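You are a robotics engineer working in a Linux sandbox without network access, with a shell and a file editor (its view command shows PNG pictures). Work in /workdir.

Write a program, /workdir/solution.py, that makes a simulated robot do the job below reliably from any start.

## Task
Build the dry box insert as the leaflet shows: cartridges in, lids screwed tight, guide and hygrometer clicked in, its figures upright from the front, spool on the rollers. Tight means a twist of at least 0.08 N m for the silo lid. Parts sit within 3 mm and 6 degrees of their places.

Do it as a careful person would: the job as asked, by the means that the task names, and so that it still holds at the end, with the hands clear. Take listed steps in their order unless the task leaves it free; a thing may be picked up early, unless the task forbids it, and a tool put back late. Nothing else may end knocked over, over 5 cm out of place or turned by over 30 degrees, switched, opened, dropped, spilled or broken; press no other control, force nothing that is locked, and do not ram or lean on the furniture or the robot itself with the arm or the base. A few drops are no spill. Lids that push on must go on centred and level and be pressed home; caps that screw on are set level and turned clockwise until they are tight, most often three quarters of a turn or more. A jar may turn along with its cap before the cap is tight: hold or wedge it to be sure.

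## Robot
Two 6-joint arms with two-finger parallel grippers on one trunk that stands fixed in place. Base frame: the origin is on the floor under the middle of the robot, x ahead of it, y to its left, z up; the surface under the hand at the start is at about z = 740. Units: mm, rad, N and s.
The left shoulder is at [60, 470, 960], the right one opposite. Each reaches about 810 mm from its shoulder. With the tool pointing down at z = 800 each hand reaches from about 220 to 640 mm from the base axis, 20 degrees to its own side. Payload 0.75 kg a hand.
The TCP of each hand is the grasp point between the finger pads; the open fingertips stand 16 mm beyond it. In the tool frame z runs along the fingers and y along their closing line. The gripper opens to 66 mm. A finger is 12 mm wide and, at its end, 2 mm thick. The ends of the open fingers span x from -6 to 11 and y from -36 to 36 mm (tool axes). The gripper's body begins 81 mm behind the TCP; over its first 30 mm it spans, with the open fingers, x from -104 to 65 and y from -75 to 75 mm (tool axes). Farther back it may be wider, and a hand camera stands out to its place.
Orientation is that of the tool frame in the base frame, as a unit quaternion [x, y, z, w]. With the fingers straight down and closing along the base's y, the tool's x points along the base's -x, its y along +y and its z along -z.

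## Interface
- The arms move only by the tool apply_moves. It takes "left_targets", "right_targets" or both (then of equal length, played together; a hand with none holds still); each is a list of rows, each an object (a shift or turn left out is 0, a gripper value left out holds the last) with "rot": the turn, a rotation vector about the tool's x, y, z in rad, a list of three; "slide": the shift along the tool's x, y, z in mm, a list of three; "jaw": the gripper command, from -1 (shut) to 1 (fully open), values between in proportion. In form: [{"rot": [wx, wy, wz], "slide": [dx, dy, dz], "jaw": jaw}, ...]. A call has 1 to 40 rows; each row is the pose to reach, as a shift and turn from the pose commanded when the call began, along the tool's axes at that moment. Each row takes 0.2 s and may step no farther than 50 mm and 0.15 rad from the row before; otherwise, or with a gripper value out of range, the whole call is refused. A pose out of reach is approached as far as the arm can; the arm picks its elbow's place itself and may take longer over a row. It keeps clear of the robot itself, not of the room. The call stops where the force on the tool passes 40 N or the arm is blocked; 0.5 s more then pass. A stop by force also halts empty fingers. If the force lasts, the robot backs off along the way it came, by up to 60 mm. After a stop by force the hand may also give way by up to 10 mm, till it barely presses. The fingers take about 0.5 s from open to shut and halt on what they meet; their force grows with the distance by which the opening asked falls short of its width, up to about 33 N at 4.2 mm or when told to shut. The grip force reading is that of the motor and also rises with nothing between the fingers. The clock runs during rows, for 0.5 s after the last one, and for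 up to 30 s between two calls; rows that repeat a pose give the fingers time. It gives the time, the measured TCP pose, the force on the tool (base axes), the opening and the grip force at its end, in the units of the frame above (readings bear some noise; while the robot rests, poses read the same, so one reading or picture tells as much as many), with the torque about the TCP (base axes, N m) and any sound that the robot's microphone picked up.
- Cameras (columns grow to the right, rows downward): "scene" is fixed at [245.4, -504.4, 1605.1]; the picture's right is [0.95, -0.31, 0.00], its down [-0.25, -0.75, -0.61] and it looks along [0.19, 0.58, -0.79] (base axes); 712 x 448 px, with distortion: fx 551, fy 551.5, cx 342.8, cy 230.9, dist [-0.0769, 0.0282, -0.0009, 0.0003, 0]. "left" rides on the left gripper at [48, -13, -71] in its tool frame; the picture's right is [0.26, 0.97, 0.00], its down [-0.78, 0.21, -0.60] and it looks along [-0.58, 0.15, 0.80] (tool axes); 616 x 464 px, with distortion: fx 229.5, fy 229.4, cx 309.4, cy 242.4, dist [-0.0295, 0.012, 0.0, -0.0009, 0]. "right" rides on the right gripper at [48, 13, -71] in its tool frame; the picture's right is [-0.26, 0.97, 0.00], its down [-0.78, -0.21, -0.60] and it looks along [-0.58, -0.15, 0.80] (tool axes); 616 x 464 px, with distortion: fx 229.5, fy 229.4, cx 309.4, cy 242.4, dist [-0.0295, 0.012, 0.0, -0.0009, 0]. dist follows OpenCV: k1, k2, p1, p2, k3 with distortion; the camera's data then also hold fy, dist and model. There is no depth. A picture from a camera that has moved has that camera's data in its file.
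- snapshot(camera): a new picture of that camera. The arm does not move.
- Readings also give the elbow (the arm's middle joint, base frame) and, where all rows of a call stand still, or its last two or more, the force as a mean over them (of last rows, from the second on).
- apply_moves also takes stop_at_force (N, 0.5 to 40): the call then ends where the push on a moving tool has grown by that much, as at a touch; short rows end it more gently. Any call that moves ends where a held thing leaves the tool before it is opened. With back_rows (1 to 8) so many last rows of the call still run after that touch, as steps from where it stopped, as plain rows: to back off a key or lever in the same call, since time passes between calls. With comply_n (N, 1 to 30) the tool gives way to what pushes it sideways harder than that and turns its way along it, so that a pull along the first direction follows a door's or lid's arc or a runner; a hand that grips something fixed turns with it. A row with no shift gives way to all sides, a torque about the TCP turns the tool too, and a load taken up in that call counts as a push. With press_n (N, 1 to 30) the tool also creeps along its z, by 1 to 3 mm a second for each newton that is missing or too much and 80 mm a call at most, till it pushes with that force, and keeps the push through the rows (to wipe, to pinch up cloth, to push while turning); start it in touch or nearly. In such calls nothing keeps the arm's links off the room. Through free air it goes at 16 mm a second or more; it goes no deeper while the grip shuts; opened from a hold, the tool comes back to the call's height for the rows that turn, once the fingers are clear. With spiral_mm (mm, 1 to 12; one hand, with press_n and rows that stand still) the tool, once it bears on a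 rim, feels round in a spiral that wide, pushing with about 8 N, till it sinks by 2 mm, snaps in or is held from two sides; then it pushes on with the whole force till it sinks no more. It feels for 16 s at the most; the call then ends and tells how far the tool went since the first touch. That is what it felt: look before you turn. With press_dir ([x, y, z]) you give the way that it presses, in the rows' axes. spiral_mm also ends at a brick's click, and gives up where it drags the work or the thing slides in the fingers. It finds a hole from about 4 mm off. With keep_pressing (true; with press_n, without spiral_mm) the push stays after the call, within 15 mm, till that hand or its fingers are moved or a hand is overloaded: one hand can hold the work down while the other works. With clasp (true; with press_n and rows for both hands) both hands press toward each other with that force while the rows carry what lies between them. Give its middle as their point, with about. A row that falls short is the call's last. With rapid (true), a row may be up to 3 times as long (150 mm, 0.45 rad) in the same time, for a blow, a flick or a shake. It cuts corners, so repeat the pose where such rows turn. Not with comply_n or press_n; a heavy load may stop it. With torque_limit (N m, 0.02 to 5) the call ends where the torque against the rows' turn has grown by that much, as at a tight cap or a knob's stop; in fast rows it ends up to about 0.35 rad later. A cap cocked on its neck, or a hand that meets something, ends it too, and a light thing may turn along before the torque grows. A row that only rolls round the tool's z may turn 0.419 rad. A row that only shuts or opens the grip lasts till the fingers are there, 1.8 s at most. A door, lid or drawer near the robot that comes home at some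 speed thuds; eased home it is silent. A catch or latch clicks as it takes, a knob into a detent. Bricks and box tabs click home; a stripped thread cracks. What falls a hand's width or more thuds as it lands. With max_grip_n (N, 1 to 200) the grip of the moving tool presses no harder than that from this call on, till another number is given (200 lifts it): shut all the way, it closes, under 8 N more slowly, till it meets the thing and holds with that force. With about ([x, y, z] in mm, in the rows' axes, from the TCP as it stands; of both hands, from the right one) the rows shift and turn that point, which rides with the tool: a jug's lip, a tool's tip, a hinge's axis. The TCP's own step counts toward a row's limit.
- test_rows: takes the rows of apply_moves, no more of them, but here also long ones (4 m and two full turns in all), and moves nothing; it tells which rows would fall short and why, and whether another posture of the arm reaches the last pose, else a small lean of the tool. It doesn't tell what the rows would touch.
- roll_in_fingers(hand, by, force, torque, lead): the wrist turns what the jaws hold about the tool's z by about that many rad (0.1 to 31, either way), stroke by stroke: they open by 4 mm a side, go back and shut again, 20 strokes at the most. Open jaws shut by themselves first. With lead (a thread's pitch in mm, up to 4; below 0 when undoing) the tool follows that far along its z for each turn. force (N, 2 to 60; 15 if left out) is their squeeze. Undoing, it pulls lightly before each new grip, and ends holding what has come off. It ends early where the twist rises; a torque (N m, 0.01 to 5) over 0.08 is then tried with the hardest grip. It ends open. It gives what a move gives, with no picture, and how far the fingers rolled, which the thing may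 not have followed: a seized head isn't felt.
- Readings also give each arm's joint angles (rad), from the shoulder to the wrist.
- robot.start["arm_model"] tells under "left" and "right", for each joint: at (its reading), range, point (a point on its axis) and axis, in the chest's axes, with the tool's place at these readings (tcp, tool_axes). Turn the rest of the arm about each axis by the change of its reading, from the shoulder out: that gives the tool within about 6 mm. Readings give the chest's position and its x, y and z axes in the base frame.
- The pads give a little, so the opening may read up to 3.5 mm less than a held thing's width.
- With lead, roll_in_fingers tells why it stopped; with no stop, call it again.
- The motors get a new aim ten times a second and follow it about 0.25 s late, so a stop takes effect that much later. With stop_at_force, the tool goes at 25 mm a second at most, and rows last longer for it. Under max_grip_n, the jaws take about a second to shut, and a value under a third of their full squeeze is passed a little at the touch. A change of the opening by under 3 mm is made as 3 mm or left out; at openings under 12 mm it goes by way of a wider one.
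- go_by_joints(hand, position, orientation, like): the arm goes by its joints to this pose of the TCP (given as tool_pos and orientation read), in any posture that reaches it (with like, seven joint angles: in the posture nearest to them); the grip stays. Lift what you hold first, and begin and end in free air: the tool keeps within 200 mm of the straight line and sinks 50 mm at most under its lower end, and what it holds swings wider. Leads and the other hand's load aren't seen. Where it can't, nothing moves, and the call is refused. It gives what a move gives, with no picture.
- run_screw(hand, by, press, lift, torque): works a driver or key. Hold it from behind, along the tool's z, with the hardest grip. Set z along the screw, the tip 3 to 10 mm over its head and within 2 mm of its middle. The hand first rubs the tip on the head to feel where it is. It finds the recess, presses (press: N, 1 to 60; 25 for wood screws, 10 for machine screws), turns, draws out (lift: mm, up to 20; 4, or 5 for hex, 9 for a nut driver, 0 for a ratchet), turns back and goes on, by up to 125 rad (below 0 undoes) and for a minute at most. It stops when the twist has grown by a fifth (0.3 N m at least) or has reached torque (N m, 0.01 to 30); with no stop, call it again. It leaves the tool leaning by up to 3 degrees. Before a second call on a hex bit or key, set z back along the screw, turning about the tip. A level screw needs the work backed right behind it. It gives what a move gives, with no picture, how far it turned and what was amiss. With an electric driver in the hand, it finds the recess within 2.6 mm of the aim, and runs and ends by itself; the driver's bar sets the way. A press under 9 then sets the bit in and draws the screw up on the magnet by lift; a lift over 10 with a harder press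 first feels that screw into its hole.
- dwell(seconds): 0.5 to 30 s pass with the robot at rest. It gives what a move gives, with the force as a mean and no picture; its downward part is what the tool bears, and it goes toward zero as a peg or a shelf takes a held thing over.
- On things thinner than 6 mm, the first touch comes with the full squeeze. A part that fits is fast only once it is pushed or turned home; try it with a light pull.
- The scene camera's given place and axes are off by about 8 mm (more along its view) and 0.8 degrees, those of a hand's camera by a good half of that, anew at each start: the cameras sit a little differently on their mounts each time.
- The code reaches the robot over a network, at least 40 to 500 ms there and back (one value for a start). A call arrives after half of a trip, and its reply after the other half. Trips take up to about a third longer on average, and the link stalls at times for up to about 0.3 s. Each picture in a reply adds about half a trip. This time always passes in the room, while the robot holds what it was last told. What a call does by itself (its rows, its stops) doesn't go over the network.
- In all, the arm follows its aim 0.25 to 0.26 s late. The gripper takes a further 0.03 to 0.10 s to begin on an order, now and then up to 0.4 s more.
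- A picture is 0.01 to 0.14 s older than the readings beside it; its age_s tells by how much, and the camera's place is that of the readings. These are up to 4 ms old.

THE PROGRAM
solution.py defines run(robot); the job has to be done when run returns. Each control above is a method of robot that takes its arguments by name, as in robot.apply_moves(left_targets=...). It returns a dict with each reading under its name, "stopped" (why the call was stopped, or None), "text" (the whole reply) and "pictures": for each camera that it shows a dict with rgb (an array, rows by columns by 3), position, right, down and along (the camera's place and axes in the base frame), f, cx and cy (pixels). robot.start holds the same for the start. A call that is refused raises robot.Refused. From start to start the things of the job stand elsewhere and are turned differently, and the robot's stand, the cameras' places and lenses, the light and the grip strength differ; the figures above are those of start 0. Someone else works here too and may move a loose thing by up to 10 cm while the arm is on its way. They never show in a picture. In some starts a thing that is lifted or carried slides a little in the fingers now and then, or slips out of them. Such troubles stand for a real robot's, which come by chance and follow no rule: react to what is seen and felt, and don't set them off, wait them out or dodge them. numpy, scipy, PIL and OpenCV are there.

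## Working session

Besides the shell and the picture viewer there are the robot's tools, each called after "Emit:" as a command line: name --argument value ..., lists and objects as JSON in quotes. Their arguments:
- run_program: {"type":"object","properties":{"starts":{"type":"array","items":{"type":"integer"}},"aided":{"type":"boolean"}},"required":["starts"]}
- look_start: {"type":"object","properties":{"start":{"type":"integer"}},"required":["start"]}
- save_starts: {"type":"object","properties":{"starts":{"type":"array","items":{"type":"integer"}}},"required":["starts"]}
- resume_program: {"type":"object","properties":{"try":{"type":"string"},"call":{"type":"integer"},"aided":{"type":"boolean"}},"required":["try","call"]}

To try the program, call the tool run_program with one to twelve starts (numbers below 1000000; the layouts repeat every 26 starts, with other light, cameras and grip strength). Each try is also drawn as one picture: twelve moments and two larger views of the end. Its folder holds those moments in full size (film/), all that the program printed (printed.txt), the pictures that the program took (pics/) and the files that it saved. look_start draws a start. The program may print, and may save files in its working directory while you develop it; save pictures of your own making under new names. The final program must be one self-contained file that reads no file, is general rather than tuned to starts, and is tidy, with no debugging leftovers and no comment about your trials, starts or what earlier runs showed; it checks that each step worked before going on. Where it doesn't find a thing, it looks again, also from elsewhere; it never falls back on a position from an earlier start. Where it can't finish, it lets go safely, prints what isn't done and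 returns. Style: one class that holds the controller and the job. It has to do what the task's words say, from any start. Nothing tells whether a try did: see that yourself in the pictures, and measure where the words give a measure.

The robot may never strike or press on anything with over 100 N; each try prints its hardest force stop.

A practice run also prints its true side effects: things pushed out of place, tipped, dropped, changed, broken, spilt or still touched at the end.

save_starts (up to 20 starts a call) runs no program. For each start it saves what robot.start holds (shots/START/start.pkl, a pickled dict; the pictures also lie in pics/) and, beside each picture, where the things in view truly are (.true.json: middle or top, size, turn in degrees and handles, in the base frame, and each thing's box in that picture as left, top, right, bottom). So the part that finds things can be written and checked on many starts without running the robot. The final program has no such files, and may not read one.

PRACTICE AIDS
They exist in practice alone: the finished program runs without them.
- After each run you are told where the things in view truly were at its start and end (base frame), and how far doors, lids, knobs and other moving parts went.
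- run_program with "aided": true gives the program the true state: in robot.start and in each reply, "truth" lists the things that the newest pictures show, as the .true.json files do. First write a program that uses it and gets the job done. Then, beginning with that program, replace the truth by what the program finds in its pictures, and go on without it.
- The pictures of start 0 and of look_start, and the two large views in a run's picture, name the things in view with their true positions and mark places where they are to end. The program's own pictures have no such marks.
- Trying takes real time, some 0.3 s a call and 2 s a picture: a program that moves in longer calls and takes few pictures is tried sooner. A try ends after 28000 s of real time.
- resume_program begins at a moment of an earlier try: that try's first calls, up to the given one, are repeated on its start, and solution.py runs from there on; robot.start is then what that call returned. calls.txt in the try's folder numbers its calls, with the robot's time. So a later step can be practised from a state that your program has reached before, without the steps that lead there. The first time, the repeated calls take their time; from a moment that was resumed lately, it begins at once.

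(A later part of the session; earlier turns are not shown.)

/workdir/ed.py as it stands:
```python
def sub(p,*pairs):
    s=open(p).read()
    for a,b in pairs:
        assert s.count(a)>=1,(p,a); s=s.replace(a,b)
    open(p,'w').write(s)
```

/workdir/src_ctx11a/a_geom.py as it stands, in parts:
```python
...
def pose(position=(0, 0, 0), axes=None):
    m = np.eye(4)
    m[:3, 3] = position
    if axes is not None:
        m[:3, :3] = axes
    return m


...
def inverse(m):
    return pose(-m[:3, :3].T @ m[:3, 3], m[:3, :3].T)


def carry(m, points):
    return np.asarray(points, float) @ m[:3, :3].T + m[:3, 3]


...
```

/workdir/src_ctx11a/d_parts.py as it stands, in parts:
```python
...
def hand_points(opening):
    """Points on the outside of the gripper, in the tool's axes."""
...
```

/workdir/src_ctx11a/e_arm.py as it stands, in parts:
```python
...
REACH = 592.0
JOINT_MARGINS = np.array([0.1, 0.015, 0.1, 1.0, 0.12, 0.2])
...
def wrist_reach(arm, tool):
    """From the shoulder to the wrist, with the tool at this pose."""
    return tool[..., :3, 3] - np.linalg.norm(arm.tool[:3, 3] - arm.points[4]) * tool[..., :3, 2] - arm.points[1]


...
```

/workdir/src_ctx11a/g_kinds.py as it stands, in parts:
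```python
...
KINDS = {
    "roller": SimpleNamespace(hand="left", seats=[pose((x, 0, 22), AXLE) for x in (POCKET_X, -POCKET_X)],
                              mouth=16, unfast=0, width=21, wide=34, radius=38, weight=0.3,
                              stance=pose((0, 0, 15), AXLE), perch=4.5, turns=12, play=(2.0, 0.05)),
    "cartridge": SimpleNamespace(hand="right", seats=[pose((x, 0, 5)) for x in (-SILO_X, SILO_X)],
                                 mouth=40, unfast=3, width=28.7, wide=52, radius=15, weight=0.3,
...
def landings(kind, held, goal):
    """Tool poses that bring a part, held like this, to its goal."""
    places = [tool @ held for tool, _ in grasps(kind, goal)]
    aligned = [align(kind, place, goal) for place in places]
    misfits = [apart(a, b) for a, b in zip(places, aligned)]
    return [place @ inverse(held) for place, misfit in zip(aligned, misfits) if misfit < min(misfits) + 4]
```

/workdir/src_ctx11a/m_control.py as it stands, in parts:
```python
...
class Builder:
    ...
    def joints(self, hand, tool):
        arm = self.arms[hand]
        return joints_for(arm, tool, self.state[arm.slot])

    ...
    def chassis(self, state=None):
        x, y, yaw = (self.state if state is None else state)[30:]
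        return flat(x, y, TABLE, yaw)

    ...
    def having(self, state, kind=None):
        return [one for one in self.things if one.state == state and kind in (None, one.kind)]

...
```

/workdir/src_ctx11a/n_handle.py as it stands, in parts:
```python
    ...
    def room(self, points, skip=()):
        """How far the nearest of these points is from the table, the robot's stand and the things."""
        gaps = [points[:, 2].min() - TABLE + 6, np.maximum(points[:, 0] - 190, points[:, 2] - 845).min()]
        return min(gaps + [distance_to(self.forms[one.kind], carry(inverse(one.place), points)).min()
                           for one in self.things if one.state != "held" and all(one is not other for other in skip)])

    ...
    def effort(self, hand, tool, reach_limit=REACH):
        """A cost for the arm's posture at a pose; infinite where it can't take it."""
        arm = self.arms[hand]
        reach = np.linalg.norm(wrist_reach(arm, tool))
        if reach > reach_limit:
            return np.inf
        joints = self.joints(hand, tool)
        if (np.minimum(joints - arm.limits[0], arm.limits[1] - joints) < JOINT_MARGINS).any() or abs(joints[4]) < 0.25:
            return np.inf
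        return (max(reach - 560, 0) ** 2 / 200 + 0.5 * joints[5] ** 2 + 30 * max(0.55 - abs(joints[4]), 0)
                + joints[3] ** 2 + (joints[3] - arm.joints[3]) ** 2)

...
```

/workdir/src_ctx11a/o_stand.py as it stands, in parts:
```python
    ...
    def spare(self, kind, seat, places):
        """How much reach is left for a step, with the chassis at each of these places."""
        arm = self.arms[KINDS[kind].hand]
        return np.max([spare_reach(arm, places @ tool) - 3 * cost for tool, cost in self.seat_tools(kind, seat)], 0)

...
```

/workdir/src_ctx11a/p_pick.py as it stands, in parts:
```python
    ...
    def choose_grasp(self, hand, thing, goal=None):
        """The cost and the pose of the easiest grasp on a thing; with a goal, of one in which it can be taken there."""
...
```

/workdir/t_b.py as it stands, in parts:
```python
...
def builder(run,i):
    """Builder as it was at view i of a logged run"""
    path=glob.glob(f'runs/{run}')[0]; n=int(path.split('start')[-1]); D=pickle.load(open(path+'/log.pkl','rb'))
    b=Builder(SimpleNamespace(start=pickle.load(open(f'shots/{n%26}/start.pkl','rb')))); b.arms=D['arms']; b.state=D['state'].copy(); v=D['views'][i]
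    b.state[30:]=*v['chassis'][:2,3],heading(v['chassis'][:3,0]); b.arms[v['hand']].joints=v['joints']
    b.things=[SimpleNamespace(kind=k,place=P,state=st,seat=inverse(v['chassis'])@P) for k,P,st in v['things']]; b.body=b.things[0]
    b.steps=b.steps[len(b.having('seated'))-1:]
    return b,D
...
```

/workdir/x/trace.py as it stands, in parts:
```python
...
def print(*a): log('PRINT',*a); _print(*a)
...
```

```bash
cd /workdir && cat src/q_fit.py src/n_find.py
```

```text
    # ------------------------------------------------------------ putting the parts in

    def height(self, hand, seat):
        """How high the held thing is over its seat."""
        return (self.tool(hand) @ self.arms[hand].held - self.chassis() @ seat)[2, 3]

    def lower(self, hand, seat, height, **options):
        """Takes the held thing to a height over its seat, unless it has clicked in. Tells whether it got there."""
        arm = self.arms[hand]
        goal = pose(height * EZ) @ self.chassis() @ seat
        if not self.joined:
            self.move(hand, self.over(hand, arm.load.kind, arm.held, goal), speed=0.5, free=False, **options)
        return self.height(hand, seat) < height + 4.5

    def landing(self, hand, seat):
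        arm = self.arms[hand]
        tool = self.choose_landing(hand, arm.load, arm.held, [self.chassis() @ seat])[1]
        if tool is None:
            raise RuntimeError(f"the {arm.load.kind} can't reach its seat as it is held")
        return tool

    def hover(self, hand, seat):
        """Brings the held thing just over the mouth of its seat, by sight."""
        arm = self.arms[hand]
        mouth = KINDS[arm.load.kind].mouth
        for _ in range(4):
            self.travel(hand, pose((mouth + 35) * EZ) @ self.landing(hand, seat))
            for height in (mouth + 8, None):
                if self.joined:
                    return
                if not self.check_chassis(hand):
                    break
                goal = self.over(hand, arm.load.kind, arm.held, self.chassis() @ seat)
                if np.linalg.norm(gap(goal, self.tool(hand))[3:]) > 0.15 or beside(goal, self.tool(hand)) > 20:
                    break
                if height is None:
                    return
                self.move(hand, pose(height * EZ) @ goal, speed=0.5)
        raise RuntimeError(f"the {arm.load.kind} can't be brought over its seat")

    def press(self, hand, force, **options):
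        down = -self.tool(hand)[2, :3]
        self.send(hand, [self.arms[hand].aim] * 6, press_n=force, press_dir=down.tolist(), **options)

    def insert(self, hand, seat):
        """Puts the held thing into its seat and lets go of it."""
        kind = self.arms[hand].load.kind
        spec = KINDS[kind]
        for _ in range(3):
            self.hover(hand, seat)
            if self.lower(hand, seat, spec.mouth - 7):
                self.lower(hand, seat, spec.unfast, push=3.0)
            if not self.joined and self.height(hand, seat) > spec.unfast + (1.7 if kind == "lid" else 4.5):
                self.press(hand, 8, spiral_mm=4)
            if self.joined or self.height(hand, seat) < spec.unfast + 4.5:
                if kind == "guide":
                    self.click(hand)
                self.let_go(hand)
                return
            self.lower(hand, seat, spec.mouth + 20)
            self.put_chassis(self.chassis(), 5, 0.04)
        raise RuntimeError(f"the {kind} doesn't go into its seat")

    def see_spool(self, hand, spool, seat=None):
        """Fits the spool and the chassis in one picture; with a seat, the spool is taken to rest at its height."""
        view = self.look(hand)
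        state, spool.state = spool.state, "loose"
        seen = self.find_chassis(view)
        if seat is not None:
            spool.place = align("spool", spool.place, self.chassis() @ seat)
        seen = seen and self.see(view, spool, play=(4 if seat is None else 0.2, 0.03))
        spool.state = state
        if not seen:
            raise RuntimeError("the spool and the chassis don't show together")

    def lay_spool(self, hand, seat):
        """Lays the spool on the middle of the rollers while the other hand's camera watches from the side."""
        arm, watcher = self.arms[hand], HANDS[hand == "left"]
        spool, aim, middle = arm.load, seat, carry(self.chassis(), (0, 0, 60))
        self.travel(hand, pose(30 * EZ) @ self.landing(hand, seat))
        self.see_load(self.look(hand))
        turn = wrap(2 * (self.state[32] + 2.5 - heading(middle - self.arms[watcher].points[1]))) / 2
        tool = self.viewpoint(watcher, middle, 290, np.degrees(turn))
        if tool is not None:
            self.travel(watcher, tool)
        for tries_left in (2, 1, 0):
            for height in (12, 4, 0.5):
                spool.place = self.tool(hand) @ arm.held
                self.see_spool(watcher, spool)
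                arm.held = inverse(self.tool(hand)) @ spool.place
                self.lower(hand, aim, height)
            if tries_left and self.height(hand, seat) > 2.8:
                continue
            grasp = self.tool(hand)
            self.let_go(hand)
            self.see_spool(watcher, spool, seat)
            aside = (inverse(self.chassis()) @ spool.place)[1, 3]
            if abs(aside) < 1.8 or not tries_left:
                return
            aim = pose(-np.sign(aside) * EY) @ seat
            for back in (40, 0):
                self.move(hand, grasp @ pose((0, 0, -back)), speed=0.5)
            if not self.grab(hand, spool):
                return

    def sits(self, hand, thing, seat, height):
        """Looks, from several sides if need be, whether a thing is in its seat and at most this high over it.
        If it isn't, it is known as loose where it was last seen."""
        share, allowed = (0.42, 0.1) if self.joined else (0.58, 0.05 if thing.kind == "hygrometer" else 0.07)
        self.put_chassis(self.chassis(), 6, 0.06)
        sighting = thing.place
        for turn in (None, 0, 50, -50, 20):
            middle = carry(self.chassis(), seat[:3, 3])
            view = self.look(hand) if turn is None else self.look_at(hand, middle, 260, turn, 30)
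            thing.state, thing.seat = "seated", seat
            self.place_seated()
            if not self.find_chassis(view):
                self.seek_chassis(hand)
                continue
            goal = pose(height / 2 * EZ) @ self.chassis() @ seat
            thing.state, thing.place = "loose", goal
            if self.see(view, thing, 3, 0.1, (3, 0.04), share):
                sighting, off = thing.place, (thing.place - goal)[:3, 3]
                askew = np.linalg.norm(gap(align(thing.kind, sighting, goal), sighting)[3:])
                if np.hypot(*off[:2]) < 4 and off[2] < height / 2 + 4 and askew < allowed:
                    thing.state = "seated"
                    self.place_seated()
                    return True
        thing.state, thing.place = "loose", sighting
        return False

    def take_back(self, hand, seat):
        """Lifts the step's part off the chassis where it lies askew, or looks for it if it is gone."""
        thing, self.part = self.part, None
        grasp = self.choose_grasp(hand, thing, self.chassis() @ seat)[1]
        if grasp is None:
            self.lose(hand, thing)
        elif self.pick(hand, thing, grasp):
            self.part = thing

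    # ------------------------------------------------------------ making them fast

    def click(self, hand):
        """Presses harder and harder until something snaps in."""
        for force in (14, 18, 22, 26, 30):
            if not self.joined:
                self.press(hand, force)

    def tamp(self, hand, thing):
        """Pushes a seated thing home with the tips of the shut fingers."""
        top = carry(thing.place, (0, 0, self.forms[thing.kind]["edges"][:, 2].max() + 3))
        options = [(cost + self.effort(hand, tool) + abs(gap(self.tool(hand), tool)[5]), tool)
                   for tool, cost in grasps_from_above(top, ALL_ROUND, (0, 10, 20), pad=np.array([3.5, 0, 16]))]
        tool = min(options, key=lambda one: one[0])[1]
        self.travel(hand, pose(40 * EZ) @ tool)
        self.grip(hand, 0)
        self.move(hand, tool, speed=0.5)
        self.click(hand)
        self.move(hand, pose(70 * EZ) @ self.tool(hand))
        self.grip(hand, 66)
        if not self.joined:
            raise RuntimeError(f"the {thing.kind} hasn't clicked in")

    def twist(self, hand):
        """The torque with which what the hand grips resists being turned clockwise."""
        arm = self.arms[hand]
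        return -np.dot(self.reply[hand + "_wrist_torque"], forward(arm, arm.joints)[0][:3, 2])

    def wound_back(self, hand, point):
        """The tool pose that grips a lid at this point with a whole stroke of the wrist ahead."""
        yaw = heading(point - self.arms[hand].points[1])
        roll = self.joints(hand, pose(point, pointing(yaw)))[5]
        return pose(point, pointing(yaw + roll + STROKE / 2)) @ pose(-LID_PAD)

    def tighten(self, hand):
        """Turns on in small steps, pressing the chassis to the table. Tells whether the lid is tight."""
        start, twists = self.tool(hand), []
        for angle in np.arange(0, 0.4, 0.02):
            self.follow(hand, [start @ flat(0, 0, 0, angle)], push=14.0, free=False)
            twists.append(self.twist(hand))
            if twists[-1] > 3 * TIGHT:
                break
            if len(twists) > 6 and np.mean(twists[-4:]) < 1.4 * TIGHT:
                return False
        return True

    def screw(self, hand, lid):
        """Turns a lid that lies on its silo clockwise, stroke by stroke, until it is tight.
        The hand bears down all the while, so that the table keeps the chassis from turning along."""
        arm, spec, turned, limit, stopped = self.arms[hand], KINDS["lid"], 0.0, 0.11, True
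        for _ in range(8):
            if stopped:
                self.travel(hand, self.wound_back(hand, carry(lid.place, (0, 0, 70))))
                self.grip(hand, spec.wide)
                if not self.check_chassis(hand):
                    continue
            height = GRIP_HEIGHTS["lid"] + max(spec.unfast - LEAD * turned, 0)
            start = self.wound_back(hand, carry(lid.place, height * EZ))
            self.move(hand, start, speed=0.8, free=False)
            if abs(self.grip(hand, 0) - spec.width) > 5:
                break
            self.joined, first = True, arm.joints[5]
            self.follow(hand, [start] * 2, push=9.0, free=False)
            stroke = [start @ flat(0, 0, LEAD * angle, angle) for angle in np.arange(0.06, STROKE, 0.06)]
            stopped = self.follow(hand, stroke, push=9.0, free=False, torque_limit=limit)
            tight = stopped and self.tighten(hand)
            turned += arm.joints[5] - first
            self.grip(hand, spec.width + 14)
            if stopped:
                self.move(hand, pose(70 * EZ) @ self.tool(hand), speed=0.7)
                limit = min(limit + 0.015, 0.15)
            if tight:
                return
        raise RuntimeError("the lid doesn't get tight")

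    def on_chassis(self, place, margin=5):
        return plate_gaps(*(inverse(self.chassis()) @ place)[:2, 3]) < margin

    def form(self, kind, whole):
        """A kind's shape, with or without what its holder hides."""
        return self.forms.get("whole " * bool(whole) + kind, self.forms[kind])

    def see(self, view, thing, shift=6.0, turn=0.1, play=None, share=0.5):
        """Fits a thing near where it is believed to be. Tells whether it was there."""
        camera, form = self.camera(view), self.form(thing.kind, toppled(thing.kind, thing.place))
        prior, cover = inverse(camera) @ thing.place, self.cover(view, thing)
        height, tilt = play or ((6, 0.05) if self.on_chassis(thing.place) else KINDS[thing.kind].play)
        doubt = doubt_at(thing.place, shift, height, max(tilt, 0.3 * leaning(thing.place)), turn)
        fit = fit_shape(view, form, prior, doubt, cover, (5, 4, 3, 2, 2))
        if fit["share"] < 0.8:
            start = slide_shape(view, form, prior, int(np.clip(3 * shift * view["f"] / prior[2, 3], 6, 40)), cover)[0]
            fit = max(fit, fit_shape(view, form, start, doubt, cover, (8, 6, 4, 3, 2, 2), prior),
                      key=lambda one: one["count"])
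        if fit["share"] < share or fit["count"] < 18:
            return False
        thing.place = camera @ (figures_up(view, fit["place"]) if thing.kind == "hygrometer" else fit["place"])
        return True

    def see_load(self, view):
        """Fits the held thing, which may have slid down, in its own hand's picture. Tells whether it was there."""
        arm = self.arms[view["hand"]]
        prior = inverse(arm.mount) @ arm.held
        axes = np.kron(np.eye(2), arm.held[:3, :3])
        doubt = axes.T @ np.diag([2, 0.4, 2, 0.01, 0.04, 0.02]) ** 2 @ axes
        form = self.form(arm.load.kind, True)
        down, wide = -self.camera(view)[2, :3], (20, 16, 12, 8, 6, 4, 3, 2, 2)
        fit = fit_shape(view, form, prior, doubt, (), (5, 4, 3, 2, 2))
        for slide in (0, 8, 16, 24):
            other = fit_shape(view, form, pose(slide * down) @ prior, 6 * doubt, (), wide)
            if other["count"] > fit["count"] and (not slide or other["share"] > fit["share"] + 0.08):
                fit = other
        if fit["share"] < 0.5 or fit["count"] < 25:
            return False
        # Blur makes a near thing look a little larger, and so nearer, than it is.
        arm.held = arm.mount @ pose(1.007 * fit["place"][:3, 3], fit["place"][:3, :3])
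        return True

    # ------------------------------------------------------------ finding

    def find_chassis(self, view):
        """Fits the chassis wherever it shows in a picture. Tells whether it does."""
        if self.see_chassis(view):
            return True
        back, fits = inverse(self.camera(view)), []
        for guess in chassis_guesses(view, self.camera(view)):
            cover = [(self.forms[one.kind], back @ guess @ one.seat, 1.0) for one in self.having("seated")[1:]]
            start = slide_shape(view, self.forms["chassis"], back @ guess, 12, cover)[0]
            fits.append(fit_shape(view, self.forms["chassis"], start, [30, 30, 20, 0.07, 0.07, 0.1], cover,
                                  (12, 10, 8, 8, 6, 6, 4, 3, 2, 2)))
        fit = max(fits, key=lambda one: one["count"], default={"share": 0})
        if fit["share"] < 0.5 or fit["count"] < 150:
            return False
        if self.see_chassis(view, fit["place"]):
            return True
        self.put_chassis(self.camera(view) @ fit["place"], 30, 0.2)
        return self.see_chassis(view, fit["place"])

    def look_at(self, hand, point, distance, turn=0, pitch=20):
        """A picture of a point on the table, or from where the hand is if it can't get to see that point."""
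        self.use(hand)
        tool = self.viewpoint(hand, np.array([*point[:2], TABLE + 20]), distance, turn, pitch)
        if tool is not None:
            self.travel(hand, tool)
        return self.look(hand)

    def seek_chassis(self, hand):
        side = 1 if hand == "left" else -1
        for point in (self.state[30:32], (470, 0), (400, 150), (400, -150), (580, 0)):
            for turn in (20, -20):
                if self.find_chassis(self.look_at(hand, point, 390, side * turn)):
                    return
        raise RuntimeError("the chassis is not to be seen")

    def check_chassis(self, hand):
        """Looks at the chassis from where the hand is, or else from elsewhere. Tells whether the hand could stay."""
        view = self.look(hand)
        if self.arms[hand].load:
            self.see_load(view)
        if self.find_chassis(view):
            return True
        self.seek_chassis(hand)
        return False

    def chances(self, kind):
        """The ways in which a free part may stand, the likeliest first: each as the poses to try, the height at
        which its colour shows, and how far its height and tilt may differ. One that is missed may have fallen."""
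        spec, height = KINDS[kind], PAINTS[kind][2]
        upright = [flat(0, 0, spec.perch, yaw) @ spec.stance for yaw in np.arange(spec.turns) * np.pi / spec.turns]
        chances = [(upright, height, spec.play[0] + 1, max(spec.play[1], 0.02))]
        if self.setbacks and len(self.having("loose", kind)) < self.wanted(kind):
            if kind in TOPPLED:
                chances.append(([flat(0, 0, 0, yaw) @ one for yaw in ALL_ROUND for one in TOPPLED[kind]], 12, 4, 0.1))
            chances.append(([pivot(height * EZ, 0.25 * level(yaw)) @ one for yaw in ALL_ROUND[::4] for one in upright],
                            height, 6, 0.1))
        return chances

    def spot(self, view, kind):
        """The places of the things of a kind that stand free in a picture."""
        camera, places = self.camera(view), []
        back, eye = inverse(camera), camera[:3, 3]
        cover = [(self.forms[one.kind], back @ one.place, 1.0) for one in self.things
                 if one.state == "seated" or one.state == "loose" and one.kind != kind]
        for x, y in patches(view, camera, kind):
            ray = np.array([x, y, TABLE + PAINTS[kind][2]]) - eye
            reach = int(np.clip(1.3 * PAINTS[kind][3] * view["f"] / np.linalg.norm(eye - (x, y, TABLE)), 6, 40))
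            for fallen, (stances, height, rise, tilt) in enumerate(self.chances(kind)):
                form = self.form(kind, fallen)
                foot = pose(eye + ray * (TABLE + height - eye[2]) / ray[2] - height * EZ)
                starts = [(*slide_shape(view, form, back @ foot @ one, reach + 6 * fallen, cover), foot @ one)
                          for one in stances]
                fits = []
                for start, _, trial in sorted(starts, key=lambda one: -one[1])[:8 if fallen else 3]:
                    prior = pose((*(camera @ start)[:2, 3], trial[2, 3]), trial[:3, :3])
                    doubt = doubt_at(prior, 15, rise, tilt, 0.3)
                    fits.append(fit_shape(view, form, start, doubt, cover, (5, 4, 3, 3, 2, 2), back @ prior))
                fit = max(fits, key=lambda one: one["count"])
                if fit["share"] > 0.62 and fit["count"] > 35 and share_shown(view, form, fit["place"], cover) > 0.6:
                    place = camera @ (figures_up(view, fit["place"]) if kind == "hygrometer" else fit["place"])
                    places.append(place if kind == "roller" or fallen else standing(kind, place))
                    break
        return places

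    def survey(self, view):
        """Brings the list of loose things up to date with a picture."""
        back = inverse(self.camera(view))
        for kind in reversed(KINDS):
            if not self.wanted(kind):
                continue
            form, seen = self.forms[kind], []
            for place in self.spot(view, kind):
                same = [one for one in self.things for twin in twins(kind, place)
                        if one.kind == kind and beside(one.place, twin) < 25]
                if not same:
                    same = [SimpleNamespace(kind=kind, state="loose")]
                    self.things += same
                if same[0].state == "loose":
                    same[0].place = place
                    seen.append(same[0])
            for one in self.having("loose", kind):
                if (all(one is not other for other in seen) and np.linalg.norm((back @ one.place)[:3, 3]) < 400
                        and share_shown(view, form, back @ one.place, self.cover(view, one)) > 0.9
                        and not self.see(view, one, 10)):
                    self.forget(one)
        self.see_rest(view)

    def see_rest(self, view):
        """Fits the rest of the rollers and the guide, so that the fingers can keep clear of it."""
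        for rest in self.having("idle"):
            return self.see(view, rest, play=(1.5, 0.006))
        for guide in self.having("loose", "guide"):
            for yaw in heading(guide.place[:3, 0]) + np.array([0, np.pi]):
                place = flat(*guide.place[:2, 3], TABLE, yaw) @ pose(-REST_X * EX)
                rest = SimpleNamespace(kind="rest", state="idle", place=place)
                if self.see(view, rest, 6, 0.2, (1.5, 0.006), share=0.7):
                    self.things.append(rest)
                    return True
        return False

    def see_neighbours(self, view, thing):
        self.see_rest(view)
        for other in self.having("loose"):
            if other is not thing and beside(other.place, thing.place) < 100:
                self.see(view, other, 4)

    def wanted(self, kind):
        return sum(step[0] == kind for step in self.steps)

    def search(self, hand, counts, first=()):
        """Looks round, first at the points given, until so many loose things of each kind are known."""
        lookouts = [(hand, point, 0) for point in first]
        for one in (hand, HANDS[hand == "left"]):
            side = 1 if one == "left" else -1
            lookouts += [(one, (x, y * side), turn) for turn in (0, -40 * side) for x, y in LOOKOUTS]
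        for number, (one, point, turn) in enumerate(lookouts):
            if number >= len(first) and all(len(self.having("loose", kind)) >= count for kind, count in counts.items()):
                return
            self.survey(self.look_at(one, point, 330, turn))
```

```bash
cd /workdir && cat t_b.py; cat x/trace.py; sed -n 1,30p runs/041_start1011/trace.txt; grep -n "STAND\|DRAG" runs/041_start1011/trace.txt
```

```text
from dev import *
src=''.join(open(f).read() for f in sorted(glob.glob('src/*.py'))); exec(src)
def builder(run,i):
    """Builder as it was at view i of a logged run"""
    path=glob.glob(f'runs/{run}')[0]; n=int(path.split('start')[-1]); D=pickle.load(open(path+'/log.pkl','rb'))
    b=Builder(SimpleNamespace(start=pickle.load(open(f'shots/{n%26}/start.pkl','rb')))); b.arms=D['arms']; b.state=D['state'].copy(); v=D['views'][i]
    b.state[30:]=*v['chassis'][:2,3],heading(v['chassis'][:3,0]); b.arms[v['hand']].joints=v['joints']
    b.things=[SimpleNamespace(kind=k,place=P,state=st,seat=inverse(v['chassis'])@P) for k,P,st in v['things']]; b.body=b.things[0]
    b.steps=b.steps[len(b.having('seated'))-1:]
    return b,D
def view(D,i):
    v=dict(D['views'][i]); v['image']=cv2.imdecode(v['jpg'],1).astype(np.float32); v['cover']=[(fingers_shape(v['opening'])[1],inverse(v['mount']),1.5)]; return v
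# dev harness: traces the real Builder; truth is only written to the trace, never used for control
import pickle, time, traceback
np.set_printoptions(precision=1,suppress=True,linewidth=220)
DEG=np.array([1,1,1,57.3,57.3,57.3]); R=np.radians; OUT=[]; FITS=[]; VIEWS=[]; MOVES=[]; DEPTH=[0]; TRUTH={}; QUIET=[0]
NAMES={'insert chassis':'chassis','spool roller':'roller','desiccant cartridge':'cartridge','sample spool':'spool','silo lid':'lid','hygrometer':'hygrometer','filament guide':'guide'}
def true_things(truth):
    out=[]
    for t in truth:
        k=NAMES.get(t['name']); c=np.array(t['centre']); Y=rot(EZ*R(t['yaw']))
        if k=='chassis': P=pose(np.r_[c[:2],740]+Y@[18.5,27,0],Y)
        elif k=='roller': P=pose(c,Y@rot(EY*np.pi/2))
        elif k=='spool': P=pose(c,Y@rot(EX*np.pi/2))
        elif k: P=pose((*c[:2],t['foot_top_z'][0]),Y)
        else: continue
        out.append((k,P,t))
    return out
def log(*a): OUT.append(' '*DEPTH[0]+' '.join(str(x) for x in a))
def short(x):
    if isinstance(x,np.ndarray): return str(np.round(x[:3,3])) if x.shape==(4,4) else str(x) if x.size<7 else '..'
    if isinstance(x,SimpleNamespace): return '%s@%s'%(x.kind,short(x.place)) if hasattr(x,'kind') else 'arm'
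    if isinstance(x,dict): return 'v%d'%x['no'] if 'no' in x else str(x)
    if isinstance(x,(list,tuple)): return '('+' '.join(short(y) for y in x[:4])+')'
    if isinstance(x,float): return '%.2f'%x
    return str(x)
_fit=fit_shape
def fit_shape(*a,**k):
    f=_fit(*a,**k); FITS.append(f); return f
class Tap:
    def __init__(s,robot): s.r=robot; s.start=robot.start; s.Refused=robot.Refused; s.calls=0
    def __getattr__(s,name):
        def call(**k):
            rep=getattr(s.r,name)(**k); s.calls+=1
            if name=='snapshot': TRUTH['now']=true_things(rep.get('truth',[]))
            else:
                said=' | '.join(l for l in rep['text'].splitlines() if not l.startswith(('stops so far','left_','right_','chest','clock','left joints','right joints')))
                if said.strip(): log('SAID',said[:170])
            return rep
        return call
def rel(kind):
    tr=TRUTH.get('now',[]); C=[P for k,P,t in tr if k=='chassis']; out=''
    for k,P,t in tr:
        if k==kind and C and np.linalg.norm((P-C[0])[:2,3])<175: Q=inverse(C[0])@P; out+=' TRUE%s y%.0f t%d'%(Q[:3,3],np.degrees(heading(Q[:3,0 if k not in('roller','spool') else 2])),t['tilt'])
    return out
class Dev(Builder):
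    def look(s,hand):
        v=super().look(hand); v['no']=len(VIEWS); a=s.arms[hand]
        VIEWS.append(dict(jpg=cv2.imencode('.jpg',np.clip(v['image']+.5,0,255).astype(np.uint8),[1,97,cv2.IMWRITE_JPEG_SAMPLING_FACTOR,cv2.IMWRITE_JPEG_SAMPLING_FACTOR_444])[1],cam=s.camera(v),mount=a.mount,opening=a.opening,chassis=s.chassis(),things=[(t.kind,t.place,t.state) for t in s.things],held=a.load and (a.load.kind,a.held),truth=[t for k,P,t in TRUTH['now']],**{k:v[k] for k in v if k not in('image','cover')})); return v
    def follow(s,hand,tools,*a,**o):
        st=super().follow(hand,tools,*a,**o); e=(s.tool(hand)-tools[-1])[:3,3]; A=s.arms[hand]
        MOVES.append(dict(hand=hand,call=s.robot.calls,err=e,joints=A.joints,aim=A.aim,kw=o,force=s.reply[hand+'_ft_force'],tool=s.tool(hand)))
        if np.linalg.norm(e)>7: log('FAR',hand,e,'at',short(tools[-1]))
        return st
    def see_rest(s,*a):
        QUIET[0]+=1; r=super().see_rest(*a); QUIET[0]-=1; return r
    def see_neighbours(s,*a):
        QUIET[0]+=1; super().see_neighbours(*a); QUIET[0]-=1
def trace(name,extra=None,head=False):
    f=getattr(Dev,name)
    def g(s,*a,**k):
        n=len(FITS); args=' '.join(short(x) for x in a); before=s.chassis()
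        if head: log('%s %s  #%d t%.0f'%(name.upper(),args,s.robot.calls,s.reply['clock'])); DEPTH[0]+=1
        try: r=f(s,*a,**k)
        finally: DEPTH[0]-=head
        if (not head or extra or r is not None) and not (name=='see' and QUIET[0]):
            best=max(FITS[n:],key=lambda f:f['count'],default=None)
            log(name,'' if head else args,'->',short(r),'%.2f/%d'%(best['share'],best['count']) if best and not head else '',extra(s,a,r,before) if extra else '')
        return r
    setattr(Dev,name,g)
F_=lambda s,h:'F%s'%np.round(s.reply.get(h+'_mean force',s.reply[h+'_ft_force']))
def seen(s,a,r,b):
    t=a[1]; T=[(np.linalg.norm((P-t.place)[:3,3]),u) for k,P,u in TRUTH['now'] if k==t.kind]; d,u=min(T,key=lambda o:o[0],default=(0,None))
    return (short(inverse(s.chassis())@t.place) if np.linalg.norm((t.place-s.chassis())[:2,3])<160 else '')+('' if r or not u else ' TRUTH %s tilt %d'%(u['centre'],u['tilt']))
trace('see_chassis',lambda s,a,r,b:(gap(b,s.chassis())*DEG)[[0,1,5]]); trace('see',seen); trace('find_mount')
trace('see_load',lambda s,a,r,b:'%s tilt %.1f'%(s.arms[a[0]['hand']].held[:3,3],np.degrees(np.arcsin(np.clip(s.arms[a[0]['hand']].held[0,2],-1,1)))))
trace('survey',lambda s,a,r,b:' '.join(short(t) for t in s.having('loose')))
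trace('lower',lambda s,a,r,b:'%s %s'%((s.tool(a[0])@s.arms[a[0]].held-s.chassis()@a[1])[:3,3],F_(s,a[0])))
trace('press',lambda s,a,r,b:'%s %s'%(short(inverse(s.chassis())@s.tool(a[0])@(s.arms[a[0]].held if s.arms[a[0]].load else np.eye(4))),F_(s,a[0])))
trace('twist'); trace('click',lambda s,a,r,b:'%s %s'%(s.joined,F_(s,a[0])))
trace('tighten',lambda s,a,r,b:'roll %.2f %s'%(s.arms[a[0]].joints[5],F_(s,a[0])),True)
trace('pick',lambda s,a,r,b:'open %.1f pitch %.0f'%(s.arms[a[0]].opening,np.degrees(np.arccos(np.clip(-a[2][2,2],-1,1)))),True)
trace('sits',lambda s,a,r,b:rel(a[1].kind),True); trace('drag',lambda s,a,r,b:s.state[30:]*[1,1,57.3],True)
for n in('build','get_ready','recover','set_down','screw','tamp','hover','lose','seek_chassis','stand_chassis','lay_spool','heave','take_back'): trace(n,None,True)
_print=print
def print(*a): log('PRINT',*a); _print(*a)
def finish(b):
    if 'truth' in b.robot.start:
        seenk={}
        for c in('scene','left','right'):
            b.robot.snapshot(camera=c)
            for k,P,t in TRUTH['now']: seenk[k,tuple(t['centre'])]=(k,P,t)
        TRUTH['now']=list(seenk.values())
        for k in KINDS: log('END',k,rel(k))
    open('trace.txt','w').write('\n'.join(OUT)+'\n'); pickle.dump(dict(views=VIEWS,moves=MOVES,state=b.state,arms=b.arms),open('log.pkl','wb'))
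def run(robot):
    b=Dev(Tap(robot))
    try: b.work()
    except Exception: log(traceback.format_exc()); _print(traceback.format_exc()[-600:])
    finally: finish(b)
GET_READY   #0 t0
 find_mount left -> True 0.98/157 
 SEEK_CHASSIS left  #6 t10
  see_chassis v1 -> False 0.05/29 [0. 0. 0.]
  see_chassis v2 -> False 0.04/28 [0. 0. 0.]
  see_chassis v3 -> False 0.00/0 [0. 0. 0.]
  see_chassis v3 [  41. -165.  395.] -> False 0.01/7 [0. 0. 0.]
  see_chassis v3 [  41. -165.  395.] -> True 0.68/531 [ 0.8 17.6  1.2]
 see_chassis v4 -> True 0.73/552 [-1.8  0.9 -0.1]
 see_chassis v5 -> True 0.72/554 [-1.2 -1.4  0.6]
 see_chassis v6 -> True 0.73/494 [-0.3  0.7  0.2]
 see_chassis v7 -> True 0.66/498 [-0.1 -0.2  0.1]
 survey v8 -> None 0.85/270 spool@[610. 281. 815.] guide@[478. 374. 744.] roller@[471. 267. 763.] roller@[478. 321. 763.]
 survey v9 -> None 0.89/312 spool@[608. 281. 815.] guide@[483. 373. 744.] roller@[471. 267. 763.] roller@[478. 321. 763.]
 find_mount right -> True 1.00/160 
 SEEK_CHASSIS right  #28 t56
  see_chassis v11 -> True 0.72/595 [-0.5 -1.6  0. ]
 see_chassis v12 -> True 0.73/579 [ 1.2  0.9 -0.2]
 see_chassis v13 -> True 0.72/552 [-0.3 -0.3  0. ]
 see_chassis v14 -> True 0.78/613 [ 0.3  0.1 -0.1]
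 see_chassis v15 -> True 0.75/584 [ 0.2 -0.1 -0.1]
 survey v16 -> None 0.93/119 spool@[608. 281. 815.] guide@[483. 373. 744.] roller@[471. 267. 763.] roller@[478. 321. 763.] lid@[ 531. -320.  740.] lid@[ 534. -173.  740.] cartridge@[ 351. -155.  740.] cartridge@[535. -93. 740.]
 survey v17 -> None 1.00/142 spool@[608. 281. 815.] guide@[483. 373. 744.] roller@[471. 267. 763.] roller@[478. 321. 763.] lid@[ 531. -321.  740.] lid@[ 533. -175.  740.] cartridge@[ 351. -155.  740.] cartridge@[533. -95. 740.] hygrometer@[ 670. -247.  740.]
 STAND_CHASSIS   #42 t77
  DRAG right [98. -1. 44.] 37 ..  #42 t77
   see_chassis v18 -> True 0.74/426 [0.2 0.5 0. ]
   see_chassis v19 -> True 0.72/384 [-0.  0.  0.]
   see_chassis v20 -> True 0.78/449 [-0.6  1.2 -0.4]
  drag  -> None  [379.  -22.7 -40.4]
BUILD roller [40.  0. 22.]  #53 t100
24: STAND_CHASSIS   #42 t77
25:  DRAG right [98. -1. 44.] 37 ..  #42 t77
```

View /workdir/runs/041_start1011/film.png

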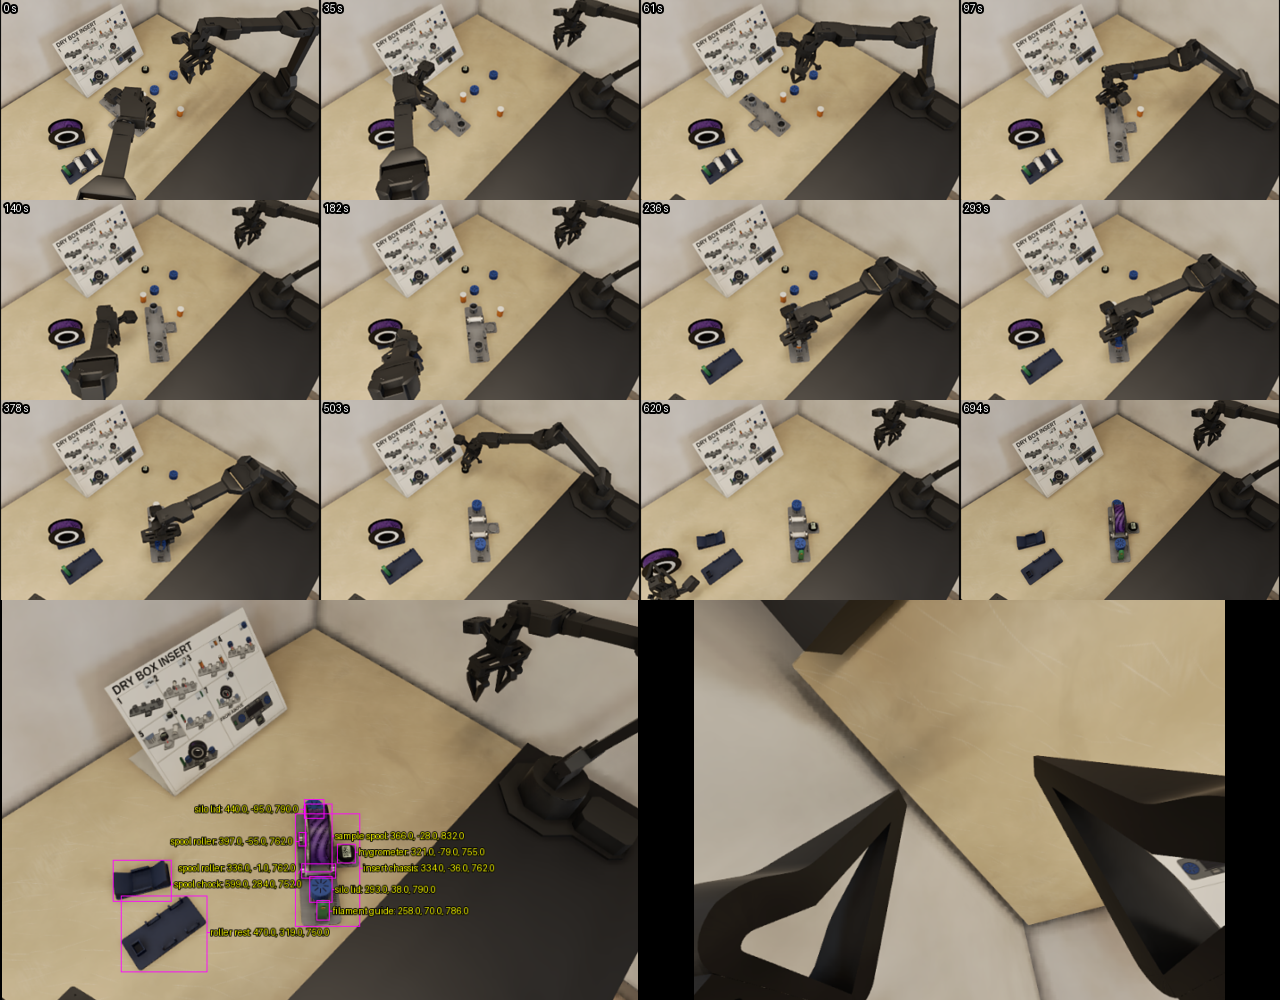

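```bash
cd /workdir && cat > t_1011.py <<'EOF'
from t_b import *
np.set_printoptions(precision=2,suppress=True,linewidth=200)
for i in (74,77,81,85):
    b,D=builder('041_start1011',i)
    v=D['views'][i]
    print('view',i,'chassis',b.state[30:]*[1,1,57.3], v['held'] and v['held'][1][:3,3])
    seat=KINDS['spool'].seats[0]; arm=b.arms['left']
    if v['held']:
        held=v['held'][1]; th=[t for t in b.things if t.kind=='spool'][0]
    else:
        th=b.having('loose','spool')[0]; c,g=b.choose_grasp('left',th,b.chassis()@seat); print('cost',c); held=inverse(g)@th.place
        print('spare',b.spare('spool',seat,b.chassis()))
    print(held)
    for tool in landings('spool',held,b.chassis()@seat):
        j=b.joints('left',tool); r=np.linalg.norm(wrist_reach(arm,tool))
        print('  reach %.0f'%r,'j',j,'margin',np.minimum(j-arm.limits[0],arm.limits[1]-j)-JOINT_MARGINS,'room %.1f'%b.room(carry(tool,hand_points(52)),[th]),'effort %.1f'%b.effort('left',tool))
EOF
python3 t_1011.py
```

```text
view 74 chassis [371.65 -30.61 -42.84] None
cost 6.674565789939317
spare 1.8849369811620988
[[ -0.   1.  -0.   3.]
 [  1.   0.  -0. -46.]
 [ -0.  -0.  -1.   4.]
 [  0.   0.   0.   1.]]
  reach 680 j [ 1.31  1.4   0.4   1.69 -2.08 -2.91] margin [ 1.64 -0.19  0.26  0.37 -0.37 -0.06] room -0.9 effort inf
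  reach 574 j [ 0.66  1.2   0.84 -1.63 -1.61 -0.51] margin [2.29 0.   0.71 0.42 0.1  2.35] room 34.2 effort 5.4
view 77 chassis [371.65 -30.61 -42.84] [  2.13 -46.     0.77]
[[  0.01   1.    -0.     2.13]
 [  1.    -0.01  -0.   -46.  ]
 [ -0.    -0.    -1.     0.77]
 [  0.     0.     0.     1.  ]]
  reach 677 j [ 1.31  1.4   0.4   1.69 -2.07 -2.91] margin [ 1.65 -0.19  0.26  0.37 -0.36 -0.06] room 0.1 effort inf
  reach 575 j [ 0.67  1.21  0.83 -1.63 -1.61 -0.5 ] margin [ 2.28 -0.    0.69  0.43  0.11  2.36] room 33.9 effort inf
view 81 chassis [371.65 -30.61 -42.84] [  1.8  -46.     3.79]
[[ -0.     1.    -0.     1.8 ]
 [  1.     0.    -0.   -46.  ]
 [  0.    -0.    -1.     3.79]
 [  0.     0.     0.     1.  ]]
  reach 679 j [ 1.31  1.4   0.4   1.69 -2.08 -2.91] margin [ 1.64 -0.19  0.26  0.37 -0.37 -0.06] room -1.9 effort inf
  reach 575 j [ 0.67  1.21  0.82 -1.63 -1.61 -0.5 ] margin [ 2.29 -0.    0.69  0.42  0.1   2.36] room 33.9 effort inf
view 85 chassis [371.65 -30.61 -42.84] [  2.56 -46.     4.3 ]
[[  0.     1.     0.     2.56]
 [  1.    -0.     0.   -46.  ]
 [  0.     0.    -1.     4.3 ]
 [  0.     0.     0.     1.  ]]
  reach 681 j [ 1.31  1.4   0.4   1.69 -2.08 -2.91] margin [ 1.64 -0.19  0.26  0.37 -0.37 -0.06] room -0.9 effort inf
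  reach 573 j [ 0.66  1.2   0.84 -1.63 -1.61 -0.51] margin [2.29 0.01 0.71 0.42 0.11 2.35] room 34.2 effort 3.7
```

```bash
cd /workdir && cat > t_x.py <<'EOF'
from t_b import *
b,D=builder('041_start1011',74)
arm=b.arms['left']
upper, fore = arm.points[2] - arm.points[1], arm.points[4] - arm.points[2]
a,c=np.linalg.norm(upper),np.linalg.norm(fore)
print(a,c,a+c,np.sqrt(a*a+c*c+2*a*c*.98), arm.limits)
EOF
python3 t_x.py; grep -n "effort(\|choose_landing(" src/*.py; python3 t_slide4.py 041 | tail
```

```text
305.8399267049854 300.0087557176963 605.8486824226817 602.812109831013 [[-3.05 -1.82  0.03 -3.05 -1.83 -3.05]
 [ 3.05  1.22  3.11  3.05  2.2   3.05]]
src/n_handle.py:18:    def effort(self, hand, tool, reach_limit=REACH):
src/n_handle.py:41:                    options.append((cost + self.effort(hand, tool), tool))
src/o_stand.py:76:                effort = self.effort(hand, tool)
src/p_pick.py:4:    def choose_landing(self, hand, thing, held, goals):
src/p_pick.py:9:            cost = self.effort(hand, tool) + 0.03 * (self.chassis() - tool)[:3, 3] @ tool[:3, 0]
src/p_pick.py:19:            cost += self.effort(hand, tool)
src/p_pick.py:20:            if cost < np.inf and self.effort(hand, tool @ pose((0, 0, -60)), REACH + 15) < np.inf:
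src/p_pick.py:36:                cost += self.choose_landing(hand, thing, inverse(tool) @ thing.place, [goal])[0]
src/p_pick.py:157:            tool = self.choose_landing(hand, arm.load, arm.held, goals)[1]
src/q_fit.py:18:        tool = self.choose_landing(hand, arm.load, arm.held, [self.chassis() @ seat])[1]
src/q_fit.py:153:        options = [(cost + self.effort(hand, tool) + abs(gap(self.tool(hand), tool)[5]), tool)
041_start1002 ['5:lid 5.3']
041_start1005 ['3:cartridge 4.7(late)']
041_start1008 ['4:cartridge 5.9']
041_start1009 ['4:cartridge 5.9', '9:spool 7.0']
041_start1011 ['6:lid 6.1']
041_start177 ['4:cartridge 6.1', '10:spool 7.8']
```

```bash
cd /workdir && cat > t_e.py <<'EOF'
from ed import sub
sub('src/n_handle.py',
 ('''    def effort(self, hand, tool, reach_limit=REACH):
        """A cost for the arm's posture at a pose; infinite where it can't take it."""''',
  '''    def effort(self, hand, tool, slack=0):
        """A cost for the arm's posture at a pose; infinite where it can't take it. Slack (mm) eases the margins."""'''),
 ('if reach > reach_limit:','if reach > REACH + slack:'),
 ('''        if (np.minimum(joints - arm.limits[0], arm.limits[1] - joints) < JOINT_MARGINS).any() or abs(joints[4]) < 0.25:
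''','''        margins = np.minimum(joints - arm.limits[0], arm.limits[1] - joints) + slack / 1000
        if (margins < JOINT_MARGINS).any() or abs(joints[4]) < 0.25:
'''))
sub('src/p_pick.py',
 ('def choose_landing(self, hand, thing, held, goals):','def choose_landing(self, hand, thing, held, goals, slack=0):'),
 ('cost = self.effort(hand, tool) + 0.03','cost = self.effort(hand, tool, slack) + 0.03'),
 ('pose((0, 0, -60)), REACH + 15)','pose((0, 0, -60)), 15)'))
sub('src/q_fit.py',
 ('arm.held, [self.chassis() @ seat])[1]','arm.held, [self.chassis() @ seat], slack=8)[1]'))
EOF
python3 t_e.py && python3 build.py x/trace.py && python3 t_plan.py 2>&1 | tail -30
```

```text
2002 lines
0 |r96 p0 16/16 g29>375,-12,-39 r0 r20 c0 c40 l0 l0 h20 g10 s7 8s
1 |r-96 p0 8/8 g26>370,-20,-37 r0 r20 c0 c0 l0 l0 h45 g10 s7 13s
2 |r96 p0 8/8 g31>385,-33,-26 r0 r20 c0 c10 l0 l:stage h20 g10 s16 10s
3 |r99 p20 17/18 g7>400,-16,-41 |l-96 p0 2/2 g35>385,-16,-31 r0 r20 c0 c10 l0 l:stage h40 g10 s11 11s
4 |r96 p0 13/13 g19>362,-2,-39 r0 r20 c0 c20 l0 l:stage h20 g10 s7 10s
5 |r96 p0 16/16 g26>368,-28,-39 r0 r20 c0 c0 l0 l:stage h20 g10 s7 12s
6 |r96 p0 11/11 g25>377,-25,-28 r0 r20 c0 c0 l0 l0 h30 g10 s9 13s
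7 |l-96 p0 4/4 g29>380,-17,-29 r0 r20 c0 c0 l0 l:stage h30 g10 s6 11s
8 |r-96 p0 12/12 g32>380,-24,-33 r0 r20 c0 c0 l0 l0 h20 g10 s7 13s
9 |l-96 p0 7/7 g21>363,-8,-39 r0 r20 c0 c0 l:stage l:stage h50 g10 s8 10s
10 |l-98 p10 13/13 g24>370,-22,-38 r0 r20 c0 c0 l:stage l:stage h0 g10 s6 11s
11 |r96 p0 21/21 g19>359,-2,-47 r0 r20 c0 c0 l0 l0 h30 g10 |r40 p10 2/2 g27>374,-2,-36 s7 15s
12 |r96 p0 17/17 g23>380,-21,-34 r0 r20 c0 c0 l0 l0 h20 g10 s12 15s
13 |l-96 p0 13/13 g27>360,-41,-46 r0 r20 c0 c10 l0 l:stage h20 g10 |r40 p10 2/2 g27>375,-26,-36 s7 12s
14 |r-97 p10 12/12 g30>372,-16,-39 r0 r20 c0 c0 l0 l0 h30 g10 s7 14s
15 |r96 p0 17/17 g26>376,-27,-34 r0 r20 c0 c0 l0 l0 h30 g10 s11 13s
16 |r96 p0 19/19 g22>373,-32,-29 r0 r20 c0 c0 l0 l0 h30 g10 s6 14s
17 |r-97 p10 12/12 g23>387,-17,-33 r0 r20 c0 c0 l0 l:stage h40 g10 s11 12s
18 |l-96 p0 13/13 g10>384,-15,-33 r0 r20 c0 c0 l0 l0 h30 g10 s7 16s
19 |r-98 p10 13/13 g29>383,-19,-39 r0 r20 c0 c0 l0 l0 h20 g10 s9 16s
20 |r-98 p10 13/13 g22>376,-34,-26 r0 r20 c0 c0 l0 l0 h20 g10 s8 17s
21 |r-96 p0 6/6 g11>383,-32,-21 r0 r20 c0 c20 l0 l0 h30 g10 s28 13s
22 |r96 p0 7/7 g22>367,-19,-39 r0 r20 c0 c0 l0 l0 h10 g10 s7 18s
23 |r98 p10 15/15 g27>369,-20,-39 r0 r20 c0 c10 l0 l0 h20 g10 s7 16s
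24 |l-40 p0 19/19 g27>382,-11,-33 r10 r20 c0 c0 l0 l:stage h30 g10 s7 15s
25 |l-98 p10 11/11 g22>377,-13,-24 r0 r20 c0 c0 l0 l:stage h20 g10 s6 15s
```

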